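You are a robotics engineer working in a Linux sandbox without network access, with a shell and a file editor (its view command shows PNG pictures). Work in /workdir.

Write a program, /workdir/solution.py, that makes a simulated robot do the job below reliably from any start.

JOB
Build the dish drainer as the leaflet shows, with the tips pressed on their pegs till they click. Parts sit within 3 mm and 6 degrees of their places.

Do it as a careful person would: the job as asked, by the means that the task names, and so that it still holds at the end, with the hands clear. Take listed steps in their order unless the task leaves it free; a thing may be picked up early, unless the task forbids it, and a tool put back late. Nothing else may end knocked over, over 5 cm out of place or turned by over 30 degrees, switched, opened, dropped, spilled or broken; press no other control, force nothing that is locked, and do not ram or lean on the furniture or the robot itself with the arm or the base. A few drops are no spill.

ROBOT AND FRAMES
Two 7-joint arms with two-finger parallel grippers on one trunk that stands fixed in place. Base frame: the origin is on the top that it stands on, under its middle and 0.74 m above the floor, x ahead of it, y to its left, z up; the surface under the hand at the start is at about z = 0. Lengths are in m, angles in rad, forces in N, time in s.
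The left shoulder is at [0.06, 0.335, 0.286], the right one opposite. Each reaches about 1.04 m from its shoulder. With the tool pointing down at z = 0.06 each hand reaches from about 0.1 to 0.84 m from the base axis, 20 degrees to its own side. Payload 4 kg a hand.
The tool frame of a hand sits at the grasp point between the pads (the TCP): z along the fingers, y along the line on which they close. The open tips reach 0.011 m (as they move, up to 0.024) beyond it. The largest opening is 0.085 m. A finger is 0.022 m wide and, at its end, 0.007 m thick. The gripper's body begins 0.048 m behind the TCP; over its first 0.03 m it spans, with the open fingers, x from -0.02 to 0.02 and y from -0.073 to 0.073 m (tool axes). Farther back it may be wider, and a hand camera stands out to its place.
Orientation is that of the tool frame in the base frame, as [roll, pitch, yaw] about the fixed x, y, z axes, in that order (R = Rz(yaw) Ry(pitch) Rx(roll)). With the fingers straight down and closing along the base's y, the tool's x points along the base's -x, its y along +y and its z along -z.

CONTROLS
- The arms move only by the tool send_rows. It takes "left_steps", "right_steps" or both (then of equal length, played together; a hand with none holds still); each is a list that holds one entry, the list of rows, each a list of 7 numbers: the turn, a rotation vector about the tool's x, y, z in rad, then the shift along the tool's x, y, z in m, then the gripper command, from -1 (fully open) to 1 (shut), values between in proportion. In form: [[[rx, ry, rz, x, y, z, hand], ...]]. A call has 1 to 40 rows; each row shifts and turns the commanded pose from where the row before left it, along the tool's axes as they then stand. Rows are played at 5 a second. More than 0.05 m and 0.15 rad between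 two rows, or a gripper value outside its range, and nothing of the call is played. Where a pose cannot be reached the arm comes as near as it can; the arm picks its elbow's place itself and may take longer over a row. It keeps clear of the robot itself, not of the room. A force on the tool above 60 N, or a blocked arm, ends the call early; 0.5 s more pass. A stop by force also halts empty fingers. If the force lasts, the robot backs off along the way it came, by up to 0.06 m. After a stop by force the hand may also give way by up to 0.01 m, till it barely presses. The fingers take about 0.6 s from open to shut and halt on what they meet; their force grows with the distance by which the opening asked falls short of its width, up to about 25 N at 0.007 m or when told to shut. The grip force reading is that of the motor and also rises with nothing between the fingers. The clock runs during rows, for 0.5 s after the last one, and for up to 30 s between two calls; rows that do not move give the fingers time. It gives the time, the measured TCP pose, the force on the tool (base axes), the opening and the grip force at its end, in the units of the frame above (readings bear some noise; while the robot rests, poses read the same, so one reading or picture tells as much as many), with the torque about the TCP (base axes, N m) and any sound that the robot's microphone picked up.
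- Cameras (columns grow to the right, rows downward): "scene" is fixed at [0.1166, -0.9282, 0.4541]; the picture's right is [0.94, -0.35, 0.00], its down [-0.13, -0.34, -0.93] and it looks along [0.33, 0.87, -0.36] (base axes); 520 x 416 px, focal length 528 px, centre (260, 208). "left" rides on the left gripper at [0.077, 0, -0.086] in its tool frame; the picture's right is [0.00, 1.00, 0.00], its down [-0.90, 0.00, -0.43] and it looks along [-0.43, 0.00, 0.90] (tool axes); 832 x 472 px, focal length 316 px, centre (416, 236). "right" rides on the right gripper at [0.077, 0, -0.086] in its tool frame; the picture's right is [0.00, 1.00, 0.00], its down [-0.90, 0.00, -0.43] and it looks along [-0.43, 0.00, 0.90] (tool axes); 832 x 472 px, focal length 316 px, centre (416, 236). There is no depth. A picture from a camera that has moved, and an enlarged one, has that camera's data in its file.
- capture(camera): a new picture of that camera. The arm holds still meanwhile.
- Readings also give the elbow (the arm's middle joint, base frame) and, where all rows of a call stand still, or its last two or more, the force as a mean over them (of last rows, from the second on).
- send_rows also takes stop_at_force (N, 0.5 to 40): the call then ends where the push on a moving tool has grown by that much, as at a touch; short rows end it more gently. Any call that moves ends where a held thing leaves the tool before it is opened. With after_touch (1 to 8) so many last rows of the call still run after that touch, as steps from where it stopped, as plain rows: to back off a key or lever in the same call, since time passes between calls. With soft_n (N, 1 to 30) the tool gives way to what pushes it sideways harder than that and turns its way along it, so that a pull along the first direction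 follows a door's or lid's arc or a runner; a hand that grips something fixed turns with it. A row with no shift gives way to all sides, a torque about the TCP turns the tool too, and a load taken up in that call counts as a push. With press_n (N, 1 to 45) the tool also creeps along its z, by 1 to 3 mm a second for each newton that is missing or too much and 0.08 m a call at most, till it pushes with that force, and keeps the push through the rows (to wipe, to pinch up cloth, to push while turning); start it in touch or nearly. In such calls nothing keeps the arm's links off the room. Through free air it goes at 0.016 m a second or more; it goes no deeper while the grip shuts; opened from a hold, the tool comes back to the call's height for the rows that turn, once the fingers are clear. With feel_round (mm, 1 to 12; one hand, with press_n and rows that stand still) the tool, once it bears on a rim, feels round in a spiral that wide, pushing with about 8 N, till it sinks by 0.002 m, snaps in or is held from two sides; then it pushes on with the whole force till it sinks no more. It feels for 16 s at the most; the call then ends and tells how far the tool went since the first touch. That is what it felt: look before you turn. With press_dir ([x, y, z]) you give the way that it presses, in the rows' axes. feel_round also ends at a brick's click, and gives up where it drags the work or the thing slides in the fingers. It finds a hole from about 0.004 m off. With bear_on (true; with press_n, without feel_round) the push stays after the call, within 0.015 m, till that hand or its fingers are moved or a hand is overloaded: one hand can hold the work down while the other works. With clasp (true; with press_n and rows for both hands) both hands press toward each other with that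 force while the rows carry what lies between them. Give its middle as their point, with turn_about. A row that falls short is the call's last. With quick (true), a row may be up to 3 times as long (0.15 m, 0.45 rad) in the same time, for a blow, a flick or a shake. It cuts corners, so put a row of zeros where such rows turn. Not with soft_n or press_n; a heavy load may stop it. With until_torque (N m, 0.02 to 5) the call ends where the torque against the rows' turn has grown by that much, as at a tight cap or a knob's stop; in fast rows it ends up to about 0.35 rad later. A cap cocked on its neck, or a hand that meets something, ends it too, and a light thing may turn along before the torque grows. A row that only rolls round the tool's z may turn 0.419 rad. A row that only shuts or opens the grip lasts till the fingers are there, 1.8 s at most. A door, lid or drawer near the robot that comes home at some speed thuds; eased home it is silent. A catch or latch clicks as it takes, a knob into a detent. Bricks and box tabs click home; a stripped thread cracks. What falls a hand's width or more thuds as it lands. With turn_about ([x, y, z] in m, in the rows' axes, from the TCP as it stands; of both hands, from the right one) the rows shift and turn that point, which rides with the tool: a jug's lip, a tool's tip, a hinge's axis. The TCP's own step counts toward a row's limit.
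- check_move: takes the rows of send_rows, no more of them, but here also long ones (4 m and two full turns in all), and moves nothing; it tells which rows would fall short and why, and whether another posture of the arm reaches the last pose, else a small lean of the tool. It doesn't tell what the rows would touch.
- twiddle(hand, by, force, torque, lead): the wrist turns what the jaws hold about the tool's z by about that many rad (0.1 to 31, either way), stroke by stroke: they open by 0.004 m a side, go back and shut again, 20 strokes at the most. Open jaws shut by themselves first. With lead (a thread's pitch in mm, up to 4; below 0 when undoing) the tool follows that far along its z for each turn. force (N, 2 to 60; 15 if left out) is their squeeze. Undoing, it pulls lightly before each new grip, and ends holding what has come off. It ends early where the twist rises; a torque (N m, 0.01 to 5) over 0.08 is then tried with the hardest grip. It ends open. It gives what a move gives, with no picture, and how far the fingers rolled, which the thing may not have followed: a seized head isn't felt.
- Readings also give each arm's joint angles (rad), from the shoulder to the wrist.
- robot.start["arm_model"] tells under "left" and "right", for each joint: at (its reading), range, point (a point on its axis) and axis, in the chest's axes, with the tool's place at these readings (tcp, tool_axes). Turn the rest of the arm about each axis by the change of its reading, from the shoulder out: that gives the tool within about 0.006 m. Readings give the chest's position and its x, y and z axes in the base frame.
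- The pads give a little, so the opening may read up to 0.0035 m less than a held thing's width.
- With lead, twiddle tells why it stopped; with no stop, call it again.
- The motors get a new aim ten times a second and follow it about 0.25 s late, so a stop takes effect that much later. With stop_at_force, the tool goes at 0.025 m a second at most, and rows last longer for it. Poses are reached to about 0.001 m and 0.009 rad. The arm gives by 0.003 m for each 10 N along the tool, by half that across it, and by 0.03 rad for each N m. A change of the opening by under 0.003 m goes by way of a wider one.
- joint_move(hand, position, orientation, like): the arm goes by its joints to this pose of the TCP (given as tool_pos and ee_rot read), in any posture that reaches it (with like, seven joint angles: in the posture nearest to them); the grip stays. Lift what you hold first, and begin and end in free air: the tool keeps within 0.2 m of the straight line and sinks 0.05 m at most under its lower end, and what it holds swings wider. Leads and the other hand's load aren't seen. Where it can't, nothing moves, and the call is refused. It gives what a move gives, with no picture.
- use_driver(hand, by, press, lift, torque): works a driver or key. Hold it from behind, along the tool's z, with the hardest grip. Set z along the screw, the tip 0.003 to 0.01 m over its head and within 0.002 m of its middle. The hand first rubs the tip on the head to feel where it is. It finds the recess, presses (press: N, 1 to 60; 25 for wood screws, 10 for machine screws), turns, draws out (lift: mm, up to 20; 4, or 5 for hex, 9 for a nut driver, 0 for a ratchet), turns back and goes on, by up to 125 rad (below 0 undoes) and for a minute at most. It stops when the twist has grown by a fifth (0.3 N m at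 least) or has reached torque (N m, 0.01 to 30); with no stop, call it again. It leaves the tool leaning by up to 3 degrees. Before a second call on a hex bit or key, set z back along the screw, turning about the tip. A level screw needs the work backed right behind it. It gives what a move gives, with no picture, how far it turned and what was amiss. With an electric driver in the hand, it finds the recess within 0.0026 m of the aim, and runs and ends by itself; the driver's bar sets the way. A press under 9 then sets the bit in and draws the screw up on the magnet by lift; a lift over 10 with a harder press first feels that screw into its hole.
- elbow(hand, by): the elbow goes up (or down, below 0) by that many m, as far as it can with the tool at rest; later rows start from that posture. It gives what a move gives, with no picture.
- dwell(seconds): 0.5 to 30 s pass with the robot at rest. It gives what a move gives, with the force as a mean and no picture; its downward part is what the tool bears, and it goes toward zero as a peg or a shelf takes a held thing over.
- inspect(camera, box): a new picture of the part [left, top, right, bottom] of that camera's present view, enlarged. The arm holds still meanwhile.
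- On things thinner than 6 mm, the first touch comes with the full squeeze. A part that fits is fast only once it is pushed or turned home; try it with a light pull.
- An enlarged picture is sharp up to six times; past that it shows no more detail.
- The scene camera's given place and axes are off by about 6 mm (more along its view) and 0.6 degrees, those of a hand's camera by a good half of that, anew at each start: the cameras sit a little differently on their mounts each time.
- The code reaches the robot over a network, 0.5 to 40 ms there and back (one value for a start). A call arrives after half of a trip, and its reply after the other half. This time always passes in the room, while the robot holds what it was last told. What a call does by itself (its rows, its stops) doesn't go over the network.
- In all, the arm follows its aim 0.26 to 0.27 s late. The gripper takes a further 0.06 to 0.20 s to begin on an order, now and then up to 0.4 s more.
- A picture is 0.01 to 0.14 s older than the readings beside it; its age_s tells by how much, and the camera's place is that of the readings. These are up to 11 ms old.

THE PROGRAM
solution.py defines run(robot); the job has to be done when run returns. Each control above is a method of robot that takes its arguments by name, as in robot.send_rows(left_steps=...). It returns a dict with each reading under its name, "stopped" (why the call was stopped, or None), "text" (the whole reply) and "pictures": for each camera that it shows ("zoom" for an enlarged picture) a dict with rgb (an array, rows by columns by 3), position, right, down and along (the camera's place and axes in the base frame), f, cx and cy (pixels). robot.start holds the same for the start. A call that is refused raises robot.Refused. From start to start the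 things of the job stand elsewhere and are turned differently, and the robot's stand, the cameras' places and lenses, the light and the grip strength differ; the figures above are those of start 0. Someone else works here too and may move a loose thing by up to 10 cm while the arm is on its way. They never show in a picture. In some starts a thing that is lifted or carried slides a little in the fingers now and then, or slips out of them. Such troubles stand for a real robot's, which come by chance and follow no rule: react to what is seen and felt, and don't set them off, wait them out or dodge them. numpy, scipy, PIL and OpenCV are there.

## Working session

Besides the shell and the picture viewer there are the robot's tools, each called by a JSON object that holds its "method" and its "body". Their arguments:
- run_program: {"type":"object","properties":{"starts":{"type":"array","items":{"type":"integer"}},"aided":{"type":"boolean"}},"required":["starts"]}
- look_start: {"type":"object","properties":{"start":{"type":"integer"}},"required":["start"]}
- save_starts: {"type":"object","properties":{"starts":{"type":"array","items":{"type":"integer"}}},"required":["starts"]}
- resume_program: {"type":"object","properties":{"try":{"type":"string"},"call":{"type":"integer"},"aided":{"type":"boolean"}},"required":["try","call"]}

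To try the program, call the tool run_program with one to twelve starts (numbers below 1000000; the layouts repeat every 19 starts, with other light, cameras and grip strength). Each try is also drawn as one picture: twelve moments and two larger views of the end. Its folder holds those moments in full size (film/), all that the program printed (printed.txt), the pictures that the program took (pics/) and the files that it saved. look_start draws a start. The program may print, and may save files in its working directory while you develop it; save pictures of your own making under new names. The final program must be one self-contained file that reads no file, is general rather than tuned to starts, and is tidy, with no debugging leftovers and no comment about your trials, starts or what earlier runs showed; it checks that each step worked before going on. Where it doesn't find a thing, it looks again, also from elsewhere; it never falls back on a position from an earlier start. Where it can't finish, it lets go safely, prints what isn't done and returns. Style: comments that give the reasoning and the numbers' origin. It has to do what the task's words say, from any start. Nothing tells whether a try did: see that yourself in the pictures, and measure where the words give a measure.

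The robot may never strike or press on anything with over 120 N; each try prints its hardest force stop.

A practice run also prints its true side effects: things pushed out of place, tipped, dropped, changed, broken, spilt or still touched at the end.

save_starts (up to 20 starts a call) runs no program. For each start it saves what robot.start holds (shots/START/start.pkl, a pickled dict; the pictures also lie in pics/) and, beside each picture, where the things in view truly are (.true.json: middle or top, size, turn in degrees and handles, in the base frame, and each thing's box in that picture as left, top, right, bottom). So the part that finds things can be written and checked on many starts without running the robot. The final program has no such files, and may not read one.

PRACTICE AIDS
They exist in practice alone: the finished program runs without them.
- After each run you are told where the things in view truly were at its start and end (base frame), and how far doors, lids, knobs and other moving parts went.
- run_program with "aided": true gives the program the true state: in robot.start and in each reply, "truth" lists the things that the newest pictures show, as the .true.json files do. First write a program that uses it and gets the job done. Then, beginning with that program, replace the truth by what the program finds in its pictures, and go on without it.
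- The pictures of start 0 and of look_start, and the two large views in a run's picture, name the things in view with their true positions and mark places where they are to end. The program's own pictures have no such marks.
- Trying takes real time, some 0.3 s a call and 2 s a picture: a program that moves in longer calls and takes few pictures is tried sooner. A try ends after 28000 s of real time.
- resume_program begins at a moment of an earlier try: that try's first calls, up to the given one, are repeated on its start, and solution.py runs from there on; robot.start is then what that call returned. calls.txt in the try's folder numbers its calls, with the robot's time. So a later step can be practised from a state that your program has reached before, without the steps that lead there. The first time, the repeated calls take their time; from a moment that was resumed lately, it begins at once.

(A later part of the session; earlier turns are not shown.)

```bash
cd /workdir; wc -l dev/src/*.py; cat dev/build.sh; cat dev/src/d_motion.py
```

```text
   297 dev/src/a_shapes.py
   286 dev/src/b_vision.py
   337 dev/src/c_find.py
   240 dev/src/d_motion.py
   248 dev/src/e_plan.py
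   299 dev/src/f_bench.py
   402 dev/src/g_job.py
  2109 total
#!/bin/bash
cd /workdir/dev
if [ "$1" = final ]; then python - <<'P'
import glob
parts=[''.join(l for l in open(f) if not l.rstrip().endswith('# LOG')).strip('\n') for f in sorted(glob.glob('src/*.py'))]
open('../solution.py','w').write('\n\n\n'.join(parts)+'\n')
P
else cat src/*.py hooks.py $1 > ../solution.py; fi
python -m py_compile ../solution.py
# ---------------------------------------------------------------------------------------------
# Moving
# ---------------------------------------------------------------------------------------------

UPPER_ARM, FOREARM, WRIST_TO_TCP = 0.421, 0.314, 0.310  # from the robot's arm model
# From shoulder to wrist it is 0.243 m at the elbow's end stop and 0.735 m with the arm straight.
LEAST_SPAN, MOST_SPAN = 0.255, 0.72
FULL_OPENING = 0.085
ROWS_A_CALL = 40
STILL = [0.0] * 6


def tool_pose(position, yaw, tilt=(0.0, 0.0)):
    """The tool pointing down, turned by `yaw`, then tilted by a level rotation vector."""
    return shift(*position) @ turn(*tilt) @ turn(z=yaw) @ HAND_DOWN


def yaw_and_tilt(pose):
    x, y, z = pose[:3, 2]
    tilt = np.array([y, -x]) * np.arctan2(np.hypot(x, y), -z) / max(np.hypot(x, y), 1e-9)
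    return heading(turn(*-tilt) @ pose @ HAND_DOWN), tilt


def raised(pose, by):
    return shift(z=by) @ pose


def backed(pose, by):
    """The tool's pose drawn back along its fingers."""
    return pose @ shift(z=-by)


def straight(start, goal, stride, angle_stride=0.1):
    """Poses along the straight way from start to goal, without the start."""
    step = step_of(inverse(start) @ goal)
    count = int(np.ceil(max(np.linalg.norm(step[:3]) / stride,
                            np.linalg.norm(step[3:]) / angle_stride, 1e-6)))
    return [start @ pose_of(step * (k + 1) / count) for k in range(count)]


class Arm:
    """One arm with its gripper and camera. `state` is shared and holds the newest readings."""

    def __init__(self, robot, state, side):
        self.robot, self.state, self.side = robot, state, side
        self.sign = 1 if side == "left" else -1
        chest = np.array(robot.start["chest position"])
        self.shoulder = chest + robot.start["arm_model"][side]["point"][1]
        self.grip_order = -1.0
        self.heard = ""
        self.lens = Lens()
        self.mount = None
        self.full_view = robot.start["pictures"][side]
        self.failed = []  # poses that the arm fell short of, or where it met something

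    def call(self, control, **arguments):
        try:
            return getattr(self.robot, control)(**arguments)
        except self.robot.Refused as refusal:
            raise Trouble(f"{control} was refused: {refusal}") from refusal

    # Readings

    def read(self, name):
        return np.array(self.state[f"{self.side}_{name}"])

    @property
    def pose(self):
        pose = shift(*self.read("tool_pos"))
        pose[:3, :3] = Rotation.from_euler("xyz", self.read("ee_rot")).as_matrix()
        return pose

    @property
    def opening(self):
        return float(self.read("opening"))

    # Posture. With the elbow up the wrist lies in the upright plane through the shoulder, and the
    # last joint reads pi - winding: how far the hand is turned from facing its own shoulder.

    def wrist(self, pose):
        return pose[:3, 3] - WRIST_TO_TCP * pose[:3, 2] - self.shoulder

    def polar(self, pose):
        """Distance and bearing of the wrist from the shoulder's axis, and the winding."""
        x, y, _ = self.wrist(pose)
        bearing = np.arctan2(y, x)
        return np.hypot(x, y), bearing, self.sign * (yaw_and_tilt(pose)[0] - bearing) % (2 * np.pi)

    def posture(self, pose):
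        """Joint angles of the elbow-up posture for a pose, or None if it is out of reach."""
        radius, bearing, winding = self.polar(pose)
        height = self.wrist(pose)[2]
        span = np.hypot(radius, height)
        if not LEAST_SPAN < span < MOST_SPAN or radius < 0.15:
            return None
        elbow = np.arccos((span ** 2 - UPPER_ARM ** 2 - FOREARM ** 2) / (2 * UPPER_ARM * FOREARM))
        shoulder = (np.pi / 2 - np.arctan2(height, radius)
                    - np.arctan2(FOREARM * np.sin(elbow), UPPER_ARM + FOREARM * np.cos(elbow)))
        fingers = pose[:3, 2] @ (turn(z=bearing) @ turn(y=shoulder + elbow))[:3, :3]
        # To tilt the hand sideways the forearm rolls, and the last joint has to make up for that.
        roll = np.arctan2(fingers[1], max(fingers[0], 0.25))
        return [-self.sign * bearing, shoulder, 0.0, elbow, self.sign * roll,
                np.arccos(np.clip(fingers[2], -1, 1)), np.pi - winding - self.sign * roll]

    def can_take(self, pose):
        """Whether the pose leaves the wrist's joints (ends at 2.04 and 3.05 rad) some room."""
        joints = self.posture(pose)
        return joints is not None and joints[5] < 1.9 and abs(joints[6]) < 2.6

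    def has_strayed(self):
        """After slanted poses the elbow may be left far to one side, or the forearm rolled over."""
        joints = np.abs(self.read("joint angles"))
        return joints[2] > 0.9 or joints[4] > 1.6

    def within_reach(self, pose):
        """The pose, shifted toward the shoulder or away from it as far as the elbow needs."""
        x, y, z = self.wrist(pose)
        least, most = [np.sqrt(max(span ** 2 - z ** 2, 0.16 ** 2))
                       for span in (LEAST_SPAN + MM, MOST_SPAN - MM)]
        stretch = np.clip(np.hypot(x, y), least, most) / np.hypot(x, y) - 1
        return shift(stretch * x, stretch * y) @ pose

    def swing(self, start, goal):
        """Poses from start to goal that go round the shoulder and keep off the wrist's stop."""
        ends = [np.r_[self.polar(pose), pose[2, 3], yaw_and_tilt(pose)[1]] for pose in (start, goal)]
        if abs(wrap(ends[0][2])) < 0.7:  # near its stop only the joint tells the winding
            wound = np.pi - self.read("joint angles")[6]
            ends[0][2] = wound + wrap(ends[0][2] - wound)

        def between(share):
            radius, bearing, winding, height, *tilt = ends[0] + (ends[1] - ends[0]) * share
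            pose = tool_pose([0, 0, height], bearing + self.sign * winding, tilt)
            wrist = self.shoulder[:2] + radius * np.array([np.cos(bearing), np.sin(bearing)])
            pose[:2, 3] = wrist + WRIST_TO_TCP * pose[:2, 2]
            return self.within_reach(pose)

        coarse = [between(share) for share in np.linspace(0, 1, 9)]
        steps = np.array([step_of(inverse(a) @ b) for a, b in zip(coarse, coarse[1:])])
        rows = 8 * max(np.linalg.norm(steps[:, :3], axis=1).max() / 0.045,
                       np.linalg.norm(steps[:, 3:], axis=1).max() / 0.135)
        # Easing in and out spares the grip; the middle rows are then 1.25 times the mean.
        shares = np.linspace(0, 1, int(rows * 1.25) + 2)[1:]
        return [between(0.5 * s + 0.5 * s * s * (3 - 2 * s)) for s in shares]

    # Rows

    def rows(self, poses, longest=(0.049, 0.148)):
        rows, last = [], self.pose
        for goal in poses:
            for pose in straight(last, goal, *longest):
                step = step_of(inverse(last) @ pose)
                rows.append([float(v) for v in (*step[3:], *step[:3], self.grip_order)])
                last = pose
        return rows

    def reaches(self, poses):
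        """Whether the robot says that it can follow these poses from where it is."""
        some = poses[::-int(np.ceil(len(poses) / ROWS_A_CALL))][::-1]
        reply = self.call("check_move", **{f"{self.side}_steps": [self.rows(some, (1, 4))]})
        if "fall short" in reply["text"]: note('    check_move !!', reply["text"][:200])  # LOG
        return "fall short" not in reply["text"]

    def send(self, rows, **options):
        """Plays rows; gives why they were stopped, or None."""
        for first in range(0, len(rows), ROWS_A_CALL):
            steps = {f"{self.side}_steps": [rows[first:first + ROWS_A_CALL]]}
            reply = self.call("send_rows", **steps, **options)
            self.state.update(reply)
            self.heard += str(reply.get("heard") or "")
            if reply.get("heard"): note('    heard', reply["heard"])  # LOG
            if reply["stopped"] and "as was asked" not in reply["stopped"] and "amount asked" not in reply["stopped"]: note('    STOPPED', reply["stopped"][:100])  # LOG
            if reply["stopped"]:
                return reply["stopped"]
        return None

    def follow(self, poses):
        return self.send(self.rows(poses) + [STILL + [self.grip_order]])

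    def settle(self, goal, point=(0, 0, 0), within=0.5 * MM, tries=3):
        """Corrects till `point` (tool frame) is where the goal has it. The arm's aim moves in
        steps of about 1 mm and half a degree, so the turn is put right first, then the point."""
        for attempt in range(tries):
            pose = self.pose
            if attempt == 0 and angle_between(pose, goal) > 0.4 * DEG:
                self.follow(straight(pose, goal, 0.01, 0.05))
                continue
            miss = apply(goal, point) - apply(pose, point)
            if np.abs(miss * [1, 1, 0.5]).max() < within:
                break
            self.follow(straight(pose, shift(*miss) @ pose, 0.01))

    def feel(self, by, force, stride=3 * MM):
        """Shifts the tool till it meets `force` newtons; tells whether it did. The arm stops a
        row late, so a short `stride` makes the touch gentle."""
        goal = shift(*by) @ self.pose
        return self.send(self.rows(straight(self.pose, goal, stride)), stop_at_force=force)

    def press(self, force, rows, **options):
        """Bears down with `force` newtons for so many rows."""
        self.send([STILL + [self.grip_order]] * rows, press_n=force,
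                  press_dir=(-self.pose[2, :3]).tolist(), **options)

    def twist(self, torque):
        """Turns about the vertical by up to 3 degrees, till it meets this torque."""
        pose = self.pose
        poses = [about(shift(*pose[:3, 3]), turn(z=k * 0.25 * DEG)) @ pose for k in range(1, 13)]
        self.send(self.rows(poses), until_torque=torque)

    def set_opening(self, width):
        self.grip_order = float(np.clip(1 - 2 * width / FULL_OPENING, -1, 1))
        self.send([STILL + [self.grip_order]] * 2)

    def unfold(self, goal):
        """Goes by the joints to the elbow-up posture of a pose, from whatever posture."""
        angles = Rotation.from_matrix(goal[:3, :3]).as_euler("xyz")
        self.state.update(self.call(
            "joint_move", hand=self.side, position=goal[:3, 3].tolist(),
            orientation=angles.tolist(), like=[float(angle) for angle in self.posture(goal)]))

    # Pictures

    def look(self, points=None):
        """A new view; with points (base frame), enlarged to show just these."""
        picture = None
        if points is not None:
            local = apply(inverse(self.pose @ self.mount @ self.lens.offset), points)
            pixels = (local[:, :2] / np.maximum(local[:, 2:], 0.02) * self.full_view["f"]
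                      + [self.full_view["cx"], self.full_view["cy"]])
            size = np.array(self.full_view["rgb"].shape[1::-1])
            low, high = pixels.min(0).clip(0, size), pixels.max(0).clip(0, size)
            half = np.maximum((high - low) / 2 + 8, size / 10)  # five times at the most
            if (half < 0.42 * size).all():
                middle = np.clip((low + high) / 2, half, size - half)
                box = [int(v) for v in (*(middle - half), *(middle + half))]
                picture = self.call("inspect", camera=self.side, box=box)["pictures"]["zoom"]
        if picture is None:
            picture = self.call("capture", camera=self.side)["pictures"][self.side]
        if self.mount is None:
            self.mount = inverse(self.pose) @ stated_camera(picture)
        return View(picture, self.lens, stated_camera(picture) @ inverse(self.mount), self.opening)
```

```bash
cd /workdir; cat dev/src/e_plan.py
```

```text
# ---------------------------------------------------------------------------------------------
# Choosing a grip, a way, a place to look from and a place to set a part down
# ---------------------------------------------------------------------------------------------

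ENTRY_ROOM, EXIT_ROOM = 12 * MM, 7 * MM  # by how much the fingers are wider than the part
HALF_FINGER = 11 * MM
WALL_X = 0.77  # the table ends at a wall 0.78 to 0.79 m ahead
ROOMY = 0.03  # more room than this is not worth anything
SEAT_LIMIT, STOPOVER_LIMIT = 30, 70  # the dearest grips that are used for each
SIGHT_LINE = [Solid(rod((77, -86), (14, -4), 5))]  # from the camera to the fingertips


def clearance(shape, pose, cloud):
    """The least distance of a shape from table, wall and a cloud of points, up to ROOMY."""
    corners = apply(pose, np.vstack([solid.points for solid in shape]))
    low, high = corners.min(0), corners.max(0)
    least = min(ROOMY, low[2], WALL_X - high[0])
    if least > 0:
        near = apply(inverse(pose), cloud[((cloud > low - least) & (cloud < high + least)).all(1)])
        for solid in shape:
            points = near[np.abs(near - solid.centre).max(1) < solid.radius + max(least, 0)]
            if len(points) and solid.look != "hole":
                least = min(least, (points @ solid.planes[:, :3].T + solid.planes[:, 3]).max(1).min())
    return least


def hand_clearance(pose, opening, cloud):
    """The hand's body is known less well than its fingers, so it keeps 8 mm more."""
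    fingers = clearance(finger_shape(round(opening / MM)), pose, cloud)
    return fingers if fingers < 0 else min(fingers, clearance(HAND_SHAPE, pose, cloud) - 8 * MM)


def cloud_of(things):
    return np.vstack([thing.surface() for thing in things])


class Site:
    """Where a part can be pinched, in the part's frame and in mm. The fingers close along the
    frame's y and come from its z, or slanted from there; their foremost corner passes the point
    by `depth`. A `flat` site is for a part that lies so low that they have to touch the floor."""

    def __init__(self, point, closing, toward, width, depth, cost, flat=False):
        self.frame = shift(*np.array(point) * MM)
        self.frame[:3, :3] = np.c_[np.cross(closing, toward), closing, toward]
        self.width, self.depth, self.cost, self.flat = width * MM, depth * MM, cost, flat

    def tool(self, slant):
        """The tool's pose. If the finger's middle can't come over the point, its corner does."""
        sine = abs(np.sin(slant))
        inward = min(HALF_FINGER, self.depth / max(2 * sine, 1e-9))
        bite = (self.depth - inward * sine) / np.cos(slant)
        return (self.frame @ turn(y=slant) @ HAND_DOWN
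                @ shift((HALF_FINGER - inward) * np.sign(slant), 0, bite - finger_reach(self.width)))


def grip_sites(kind):
    """The firm grips from above come first. The others are for a part that has fallen over; those
    that cost SEAT_LIMIT only serve to turn it up again."""
    x, y, z = np.eye(3)
    if kind == "rail":
        return [Site((along, 0, 14), y, z, 22, depth, abs(along) / 40 + (9 - depth) / 3)
                for along in range(-72, 73, 18) for depth in (9, 6)] + [
            Site((along, 3, 11), z, y, 22, 7, SEAT_LIMIT + abs(along) / 40) for along in (0, -45, 45)]
    if kind.endswith("hoop"):
        top = HOOP_HEIGHT[kind]
        rolled = [Site((0, 0, top), *turn(x=roll * DEG)[:3, 1:3].T, 12, 5, 4 + roll / 30, True)
                  for roll in range(15, 91, 15)]
        legs = [Site((s * 50, 0, top - below), x, y, 6, 3.2, 3 + abs(below - 38) / 8, True)
                for s in (-1, 1) for below in (30, 38, 46)]
        return [Site((0, 0, top), y, z, 12, 12, 0), Site((0, 0, top), y, z, 12, 9, 1)] + rolled + legs
    if kind == "peg":
        return [Site((0, 0, 85), y, z, 12, 14, 0), Site((0, 0, 85), y, z, 12, 11, 1),
                Site((0, 0, 80), y, x, 12, 5, 4, True), Site((0, 0, 55), y, x, 12, 5, 6, True)]
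    if kind == "tip":
        return [Site((0, 0, 12), y, z, 21, 7, 0), Site((0, 0, 12), y, z, 21, 4.5, 1.5),
                Site((0, 0, 9), y, x, 21, 7.5, SEAT_LIMIT), Site((0, 0, 7), y, -z, 21, 8, SEAT_LIMIT)]
    if kind == "cup":
        walls = [Site((0, 23.5, 68), y, z, 3, depth, (12 - depth) / 3) for depth in (12, 9)]
        ends = [Site((63.5, aside, 70), x, z, 3, 9, SEAT_LIMIT) for aside in (0, -6, 6)]
        outside = [Site(point, y, toward, 50, 12, SEAT_LIMIT + 1)
                   for point, toward in (((0, 0, 14), -z), ((35, 0, 14), -z), ((50, 0, 55), x))]
        return walls + ends + outside
    return [Site((0, 0, 80), y, z, 4, 12, 0), Site((0, 0, 80), y, z, 4, 9, 1),
            Site((0, 0, 80), x, y, 42, 0.6, 4, True)]


def likenesses(kind, pose, flipped=False):
    """The poses in which a part looks and fits as in this one. A rail and a divider are also the
    same when `flipped` over; of a round part that lies, one likeness has its y level."""
    count = 24 if kind in ROUND_KINDS else 2
    if kind in ROUND_KINDS and abs(pose[2, 2]) < 0.99:
        pose = pose @ turn(z=np.arctan2(pose[2, 1], pose[2, 0]))
    poses = [pose @ turn(z=2 * np.pi * k / count) for k in range(count)]
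    if flipped and kind in ("rail", "divider"):
        poses += [like @ about(shift(*BODIES[kind][2][:3, 3]), HAND_DOWN) for like in poses]
    return poses


class Grip:
    """One way to take a part and bring it to a goal."""

    def __init__(self, arm, thing, site, tool, cost, picking, placing):
        self.arm, self.thing, self.site, self.cost = arm, thing, site, cost
        self.held = inverse(tool)  # the part's pose in the tool frame
        # The part's poses; how wide the fingers come; how far over its goal the part is let go.
        self.start, self.opening, _ = picking
        self.goal, _, self.short = placing

    def tool_for(self, pose):
        """The tool's pose that has the part at this one."""
        return pose @ inverse(self.held)


def pose_cost(arm, pose):
    """Best is an upright hand on its own side, well inside its reach and far from the wrist's
    stop and from poses that have failed."""
    slant = np.pi - lean(pose)
    if slant > 80 * DEG or not arm.can_take(pose):
        return np.inf
    radius, _, winding = arm.polar(pose)
    failures = sum(distance(pose, other) < 0.1 and angle_between(pose, other) < 10 * DEG
                   for other in arm.failed)
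    return (slant / (25 * DEG) + (max(slant - 30 * DEG, 0) / (20 * DEG)) ** 2 + 3 * abs(pose[2, 1])
            + (max(0.32 - radius, radius - 0.6, 0) / 0.06) ** 2
            + (max(-arm.sign * pose[1, 3] - 0.05, 0) / 0.09) ** 2
            + 0.3 * abs(winding - np.pi / 2) / np.pi + max(abs(winding - np.pi) - 2.1, 0)
            + 4 * failures)


def best_end(arm, ends, tool, width, ways, cloud, limit):
    """Of the poses `ends` of a part, the one at which the hand (`tool`, in the part's frame) fits
    best. Shut, it goes straight up or down; open, along its fingers. `ways` lists (opening, height
    over the end, cost). Gives the cost and (end, opening, height), or None for these."""
    options = [(pose_cost(arm, end @ tool), end) for end in ends]
    options = [(cost + extra, end, opening, short) for cost, end in options
               for opening, short, extra in ways if cost + extra < limit]
    best = None
    for cost, end, opening, short in sorted(options, key=lambda option: option[0]):
        if cost >= limit:
            break
        pose = raised(end @ tool, short)
        checks = ([(raised(pose, up), width) for up in (0, 0.02, 0.05)]
                  + [(backed(pose, back), opening) for back in (0, 0.015, 0.04, 0.07)])
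        room = ROOMY
        for check in checks:
            if room > MM:
                room = min(room, hand_clearance(*check, cloud))
        if room > MM:
            cost += max(4.9 * MM - room, 0) / (2 * MM) + 2 * (clearance(SIGHT_LINE, pose, cloud) < 0)
            if cost < limit:
                limit, best = cost, (end, opening, short)
    return limit, best


def choose_grip(arms, thing, goals, cloud, limit, may_fall=False):
    """The cheapest grip with which an arm gets at both the part and one of the goals, or None.
    If the part `may_fall` the last few millimetres, the fingers needn't fit in at the goal."""
    starts = likenesses(thing.kind, thing.pose, True)
    own = Thing(thing.kind, shift(z=1)).surface()
    options = []
    for site, slant in itertools.product(grip_sites(thing.kind), np.arange(-60, 61, 15) * DEG):
        tool = site.tool(slant)
        # The camera can't see a long part's foot behind the fingers.
        behind = 0 if thing.kind == "rail" else max(-inverse(tool)[0, 3] - 0.015, 0) / 0.015
        options.append((site.cost + behind, abs(slant) / (25 * DEG), site, tool))
    best = None
    for cost, least_more, site, tool in sorted(options, key=lambda option: option[0] + option[1]):
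        if cost + least_more >= limit:
            break
        wide, narrow = site.width + ENTRY_ROOM, site.width + EXIT_ROOM
        if any(hand_clearance(raised(backed(tool, back), 1), narrow, own) < MM for back in (0, 0.015)):
            continue
        falls = [(narrow, short * MM, short / 3) for short in ((0, 6, 11) if may_fall else (0,))]
        for arm in arms:
            first, picking = best_end(arm, starts, tool, site.width, [(wide, 0, 0), (narrow, 0, 1.5)],
                                      cloud, limit - cost)
            if picking:
                second, placing = best_end(arm, goals, tool, site.width, falls, cloud,
                                           limit - cost - first)
                if placing:
                    limit = cost + first + second
                    best = Grip(arm, thing, site, tool, limit, picking, placing)
    return best


def stopover_turns(kind):
    """How a part can be set down on the way to its seat, the furthest along first. A rail that is
    let go 35 degrees short of upright drops the rest of the way. Upside down, a tip or the cup
    needs two quarter turns. Peg, hoops and dividers can only lie."""
    if kind == "rail":
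        return [np.eye(4), turn(x=35 * DEG), turn(x=np.pi / 2)]
    if kind in ("tip", "cup"):
        return [np.eye(4), turn(y=np.pi / 2), turn(y=-np.pi / 2), turn(x=np.pi / 2)]
    return [turn(y=-np.pi / 2)] if kind == "peg" else [turn(x=np.pi / 2), turn(x=-np.pi / 2)]


def free_poses(kind, turned, area, cloud):
    """Poses on the table for a part that is turned so: for each of twelve headings, the two
    places with most room round it near the middle of the arms' reach."""
    taken = KDTree(cloud[:, :2])
    rest = resting(kind, turned)
    points = Thing(kind, rest).surface()
    points = points[::len(points) // 60 + 1]
    spots = np.mgrid[0.2:0.6:0.025, area[0][1] + 0.12:area[1][1] - 0.1:0.025].reshape(2, -1).T
    poses = []
    for yaw in np.arange(12) * np.pi / 6:
        footprint = apply(turn(z=yaw), points)[:, :2]
        room = taken.query(spots[:, None] + footprint, distance_upper_bound=0.09)[0].min(1)
        worth = np.where(room > 0.015, np.minimum(room, 0.09), -9)
        worth -= 0.12 * np.linalg.norm((spots - [0.38, 0]) * [2, 1], axis=1)
        for _ in range(2):
            if worth.max() > -1:
                spot = spots[worth.argmax()]
                poses.append(shift(*spot) @ turn(z=yaw) @ rest)
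                worth[np.linalg.norm(spots - spot, axis=1) < 0.2] = -9
    return poses


def viewpoint(arm, target, away, winding, cloud):
    """A pose with the fingers pointing at the target from about `away`, with room round the hand
    and about this winding; slanted or further off where that is needed."""
    x, y, _ = target - arm.shoulder
    yaw = np.arctan2(y, x) + arm.sign * winding * DEG
    tilts = [(0, 0)] + [slant * DEG * np.array([np.cos(way), np.sin(way)])
                        for slant in (15, 30) for way in np.arange(8) * np.pi / 4]
    poses = [backed(tool_pose(target, yaw, tilt), away + more)
             for tilt in tilts for more in (0, 0.05, 0.1)]
    costs = [pose_cost(arm, pose) + 30 * np.linalg.norm(pose[:3, 3] - target) for pose in poses]
    for k in np.argsort(costs):
        if costs[k] < np.inf and hand_clearance(poses[k], arm.opening, cloud) > 0.018:
            return poses[k]
    return None


def route(arm, goal, cloud, load, lowest=0.0):
    """Three lists of poses that lead up, round the shoulder and down to the goal, as low as leaves
    2 cm of room, or else 1 cm. `load` is the shape of what is held, in the tool frame."""
    start = arm.pose
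    heights = np.arange(max(min(max(start[2, 3], goal[2, 3]), 0.2), lowest), 0.52, 0.025)
    for room, height in itertools.product((0.02, 0.008), heights):
        rise, descent = [[end] + [arm.within_reach(pose) for pose in
                                  straight(end, raised(end, max(height - end[2, 3], 0)), 0.03)]
                         for end in (start, goal)]
        way = arm.swing(rise[-1], descent[-1])
        if all(hand_clearance(pose, arm.opening, cloud) > room - 5 * MM
               and (not load or clearance(load, pose, cloud) > room) for pose in way[::-1]):
            return rise[1:], way, descent[::-1]
    raise Trouble("there is no free way for the hand")
```

```bash
cd /workdir; cat dev/src/f_bench.py
```

```text
# ---------------------------------------------------------------------------------------------
# The drainer's seats, and what is known of the table
# ---------------------------------------------------------------------------------------------

HOLE_DEPTH = 22
TIP_BORE = 14.4


class Seat:
    """A place in the drainer. `depth` is how far its part sinks from the first touch till home."""

    def __init__(self, name, kind, depth_mm, offset, on=()):
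        self.name, self.kind, self.depth = name, kind, depth_mm * MM
        self.offset = offset
        self.on = on  # the seats whose parts carry this one; the tray if there are none
        self.part = None
        self.clicked = False
        self.done = False

    def bases(self, tray):
        return [seat.part for seat in self.on] or [tray]

    def pose(self, tray):
        if len(self.on) < 2:
            return self.bases(tray)[0].pose @ self.offset
        a, b = [(nearest_like("rail", rail.pose, tray.pose) @ self.offset)[:3, 3]
                for rail in self.bases(tray)]
        return shift(*(a + b) / 2) @ turn(z=np.arctan2(b[1] - a[1], b[0] - a[0]))


def leaflet_seats():
    """The seats in the leaflet's order. Each hoop goes in while one of its sides is still free."""
    def at(x=0.0, y=0.0, z=0.0, yaw=0.0):
        return shift(x * MM, y * MM, z * MM) @ turn(z=yaw * DEG)

    rails = [Seat(f"rail {k + 1}", "rail", 29 - FLOOR, at(RAIL_X, s * RAIL_Y, FLOOR))
             for k, s in enumerate((1, -1))]
    hoops = [Seat(f"hoop {k + 3}", "low hoop" if k > 0 else "tall hoop", HOLE_DEPTH,
                  at(k * HOOP_PITCH, 0, 22 - HOLE_DEPTH), rails) for k in (1, 0, -1, -2, 2)]
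    pegs = [Seat(f"peg {k + 1}", "peg", 30 - FLOOR, at(SOCKET_X, s * SOCKET_Y, FLOOR))
            for k, s in enumerate((1, 0, -1))]
    tips = [Seat(f"tip {k + 1}", "tip", TIP_BORE, at(z=100 - TIP_BORE), [peg])
            for k, peg in enumerate(pegs)]
    cup = Seat("cup", "cup", 20 - FLOOR, at(CUP_X, 0, FLOOR, 90))
    dividers = [Seat(f"divider {k + 1}", "divider", 76.5, at(s * SLOT_Y, 0, 3, 90), [cup])
                for k, s in enumerate((1, -1))]
    return rails + hoops + pegs + tips + [cup] + dividers


def nearest_like(kind, goal, pose):
    """Of the poses that are as good as `goal` for such a part, the one nearest to `pose`."""
    angle = heading(inverse(goal) @ pose)
    return goal @ turn(z=angle if kind in ROUND_KINDS else np.round(angle / np.pi) * np.pi)


def box_round(pose, half_x, half_y, heights):
    return apply(pose, block(half_x, half_y, heights) * MM)


def camera_down(x, y, height, yaw):
    """The tool's pose with its camera at this place, looking straight down."""
    pose = tool_pose([0, 0, 0], yaw) @ turn(y=np.arctan2(0.43, 0.90))
    return shift(*(np.array([x, y, height]) - apply(pose, [0.077, 0, -0.086]))) @ pose


# Camera places (x, y, winding in degrees), 0.47 m up, that together show the whole table, and a
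# second set for what the first leaves hidden.
SURVEYS = [{"left": [(0.38, 0.30, 270), (0.38, 0.36, 90), (0.38, 0.08, 90)],
            "right": [(0.38, -0.50, 270), (0.38, -0.38, 90), (0.38, -0.12, 90)]},
           {"left": [(0.52, 0.35, 180), (0.30, 0.15, 120), (0.50, 0.10, 90)],
            "right": [(0.55, -0.45, 180), (0.30, -0.55, 120), (0.28, -0.15, 120), (0.52, -0.2, 90)]}]
ON_THE_TABLE = {"rail": 2, "cup": 1, "tip": 3}
EMPTY = 1.2 * MM  # the thinnest thing held, the cup's wall, reads 2.6 mm


class Bench:
    """The arms and the things round them: moves among these, and looks that keep track of them."""

    def __init__(self, robot):
        self.state = dict(robot.start)
        self.arms = [Arm(robot, self.state, side) for side in ("left", "right")]
        self.seats = leaflet_seats()
        self.area = (np.array([0.03, -0.75]), np.array([WALL_X, 0.55]))
        self.tray = None
        self.tray_for = {}  # where each arm found it
        self.fixtures = [Thing("robot", np.eye(4), ROBOT_SHAPE)]
        self.loose = []
        self.astray = None  # a part that has to be looked for, at the pose where it last was
        self.working = None
        self.grip = None  # while a part is held

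    def drainer(self):
        return [thing for thing in [self.tray] + [seat.part for seat in self.seats] if thing]

    def things(self, but=None):
        return [thing for thing in self.drainer() + self.loose + self.fixtures if thing is not but]

    def shift_drainer(self, change):
        for thing in self.drainer():
            thing.pose = change @ thing.pose

    def lose(self, thing, text):
        """Notes that a part has to be looked for, and gives the trouble to raise."""
        self.loose.remove(thing)
        self.astray = thing
        return Trouble(text)

    # Getting about

    def check_hold(self):
        grip = self.grip
        if grip:
            grip.thing.pose = grip.arm.pose @ grip.held
            if grip.arm.opening < EMPTY:
                note('  DROPPED !!', pp(grip.thing.pose), grip.arm.opening, self.state['clock'])  # LOG
                self.grip = None
                raise self.lose(grip.thing, "it slipped out of the fingers")

    def move(self, arm, poses):
        stopped = arm.follow(poses)
        if stopped:
            arm.follow([])  # the fingers need a moment to show whether they are empty
        self.check_hold()
        if stopped:
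            raise Trouble(f"the {arm.side} arm was stopped on its way: {stopped}")

    def go(self, arm, goal):
        """Takes the hand to a pose, over all that is on the table."""
        grip = self.grip if self.grip and self.grip.arm is arm else None
        load = moved(grip.thing.shape, grip.held) if grip else ()
        cloud = cloud_of(self.things(grip and grip.thing))
        way = sum(route(arm, goal, cloud, load), [])
        if (arm.has_strayed() and not grip) or not arm.reaches(way):
            # A move by the joints may sink by 0.05 m; from 0.33 m it still clears the leaflet.
            note('    by joints !!', arm.read('joint angles'))  # LOG
            rise, _, way = route(arm, goal, cloud, load, 0.33)
            self.move(arm, rise)
            arm.unfold(way[0])
        self.move(arm, way)
        if distance(arm.pose, goal) > 8 * MM or angle_between(arm.pose, goal) > 3 * DEG:
            arm.failed.append(goal)
            raise Trouble(f"the {arm.side} arm fell short of its pose")

    def rest_pose(self, arm):
        return camera_down(0.36, arm.sign * 0.42, 0.47, arm.sign * np.pi / 2)

    def take_over(self, arm):
        """Clears the other arm away. The arms disagree by a millimetre or two about where the
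        tray is, so the drainer is shifted to where this one found it."""
        if self.working not in (None, arm):
            self.go(self.working, self.rest_pose(self.working))
            if len(self.tray_for) == 2:
                self.shift_drainer(self.tray_for[arm] @ inverse(self.tray_for[self.working]))
        self.working = arm

    def unfold(self):
        for arm in self.arms:
            arm.follow(straight(arm.pose, raised(arm.pose, max(0.40 - arm.pose[2, 3], 0)), 0.04))
        for arm in sorted(self.arms, key=lambda arm: -abs(arm.pose[1, 3])):
            arm.unfold(self.rest_pose(arm))

    # Looking

    def survey(self, spots):
        views = []
        for arm in sorted(self.arms, key=lambda arm: self.working not in (None, arm)):
            self.take_over(arm)
            arm.set_opening(FULL_OPENING)
            for x, y, winding in spots[arm.side]:
                self.go(arm, camera_down(x, y, 0.47, arm.sign * winding * DEG))
                views.append(arm.look())
        return views

    def look_from(self, target, away, windings, points=None):
        """The working arm's views of a target, one for each winding that it has room for."""
        arm, views = self.working, []
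        for winding in windings:
            cloud = cloud_of(self.things(self.grip and self.grip.thing))
            pose = viewpoint(arm, target, away, winding, cloud)
            if pose is not None:
                self.go(arm, pose)
                views.append(arm.look(points))
        return views

    def look_round(self, target, away, points=None):
        """Views of a target from three sides, by an arm that is near it."""
        if not self.grip:
            if self.working.sign * target[1] < -0.08:
                self.take_over(next(arm for arm in self.arms if arm is not self.working))
            self.working.set_opening(FULL_OPENING)
        wound = self.working.polar(self.working.pose)[2] > np.pi
        return self.look_from(target, away, (60, 180, 300)[::-1 if wound else 1], points)

    def calibrate(self, arm):
        """Looks at the tray from four sides and two heights, since errors of the camera's mount
        turn with the hand and errors of its aim grow with the distance."""
        self.take_over(arm)
        views = []
        for winding, height, x, half in ((60, 0.25, 0, 175), (140, 0.11, 90, 80),
                                         (220, 0.25, 0, 175), (300, 0.11, 90, 80)):
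            middle = self.tray.pose @ shift(x * MM)
            views += self.look_from(middle[:3, 3], height, [winding],
                                    box_round(middle, half, 80, (20,)))
        share = calibrate(arm.lens, self.tray, views, self.things())
        note('calibrated', arm.side, len(views), share, pp(self.tray.pose), step_of(arm.lens.offset) * 1000, arm.lens.scale * 100)  # LOG
        self.tray_for[arm] = self.tray.pose
        return share > 0.6

    def take_stock(self, views):
        """Finds the holders and the parts that are not known yet; tells whether all are now. The
        large things come first, so that no bit of them is taken for a small one."""
        def count(kind):
            return sum(thing.kind == kind for thing in self.things())

        for holder in [holder for holder in SLOTS if not count(holder)]:
            for full in find_upright("full " + holder, 1, views, self.things(), self.area):
                parts = [Thing(kind, full.pose @ slot) for kind, slot in SLOTS[holder]]
                self.fixtures.append(Thing(holder, full.pose))
                self.loose += parts
                for part in parts:
                    refit(part, views, self.things(), 3)
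        for kind, wanted in ON_THE_TABLE.items():
            if count(kind) < wanted:
                self.loose += find_upright(kind, wanted - count(kind), views, self.things(), self.area)
        return len(self.loose) == len(self.seats)

    def get_bearings(self):
        self.unfold()
        views = []
        for spots in SURVEYS:
            views += self.survey(spots)
            # The dark tray and the pale leaflet stand out less from the table than the parts do.
            trays = find_upright("tray and rim", 1, views, self.things(), self.area, 0.28)
            if trays:
                break
        else:
            raise Trouble("the tray was not found")
        self.tray = Thing("tray", trays[0].pose)
        x, y, _ = self.tray.pose[:3, 3]
        # This table ends 0.58 m right of the tray; the neighbour's things begin 0.55 m left of it.
        self.area = (np.array([0.03, y - 0.6]), np.array([WALL_X, y + 0.52]))
        self.fixtures.append(Thing("neighbour", shift(x, y)))
        self.fixtures += find_upright("leaflet", 1, views, self.things(), self.area, 0.2)
        for arm in self.arms[::-1]:
            if not (self.calibrate(arm) or self.calibrate(arm)):
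                raise Trouble(f"the {arm.side} camera's pictures of the tray don't agree")
        if not self.take_stock(views):
            self.take_stock(views + self.survey(SURVEYS[1]))

    def follow_drainer(self, view):
        """Follows the drainer if it was pushed a little; tells whether it may be there still."""
        to_tray = inverse(self.tray.pose)
        whole = Thing("drainer", self.tray.pose, [
            solid for thing in self.drainer() for solid in moved(thing.shape, to_tray @ thing.pose)
            if solid.stuff != "steel"])
        others = [thing for thing in self.things() if thing not in self.drainer()]
        pose, share, length = fit(whole, [view], others, spread_of(3, 3, yaw=1), 5 * MM)
        note('  drainer', (pp(pose) - pp(whole.pose))[[0, 1, 5]], share, length, '!!' if share < 0.45 else '')  # LOG
        if share > 0.4:
            self.shift_drainer(pose @ to_tray)
        return share > 0.4 or length < 0.15

    def find_drainer_again(self):
        place = self.tray.pose[:3, 3]
        views = self.look_round(place, 0.3)
        others = [thing for thing in self.things() if thing not in self.drainer()]
        for tray in find_upright("tray and rim", 1, views, others, area_round(place, 0.15), 0.28):
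            self.shift_drainer(nearest_like("tray", tray.pose, self.tray.pose) @ inverse(self.tray.pose))
        for view in views:
            self.follow_drainer(view)

    def pin_down(self, kind, poses):
        """Looks closely at a place where a part may lie, and gives the part if it does."""
        middle = apply(poses[0], BODIES[kind][2][:3, 3])
        size = np.linalg.norm(Thing(kind, poses[0]).corners() - middle, axis=1).max()
        half = size / MM + 15
        views = self.look_round(middle, 0.09 + size, box_round(shift(*middle), half, half, (-half, half)))
        if len(views) < 2:
            return None
        closer = guesses(kind, views, self.things(), area_round(middle, size + 0.02))
        value, thing = settle_on(kind, closer[0] if closer else poses, views, self.things())
        thing.pose = max(likenesses(kind, thing.pose, True), key=lambda pose: pose[2, 2].round(3))
        return thing if value > 0.55 else None

    def search(self, kind, place):
        """Looks for a part that may lie any way: round a place, then over the whole table."""
        self.astray = None
        place = np.r_[np.clip(place[:2], *self.area), 0]
        views = self.look_round(place, 0.3)
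        area = np.clip(area_round(place, 0.25), *self.area)
        for spots in [None] + SURVEYS:
            if spots:
                views, area = views + self.survey(spots), self.area
            for poses in guesses(kind, views, self.things(), area):
                thing = self.pin_down(kind, poses)
                if thing:
                    self.loose.append(thing)
                    return
        raise Trouble(f"the {kind} that is missing was not found")
```

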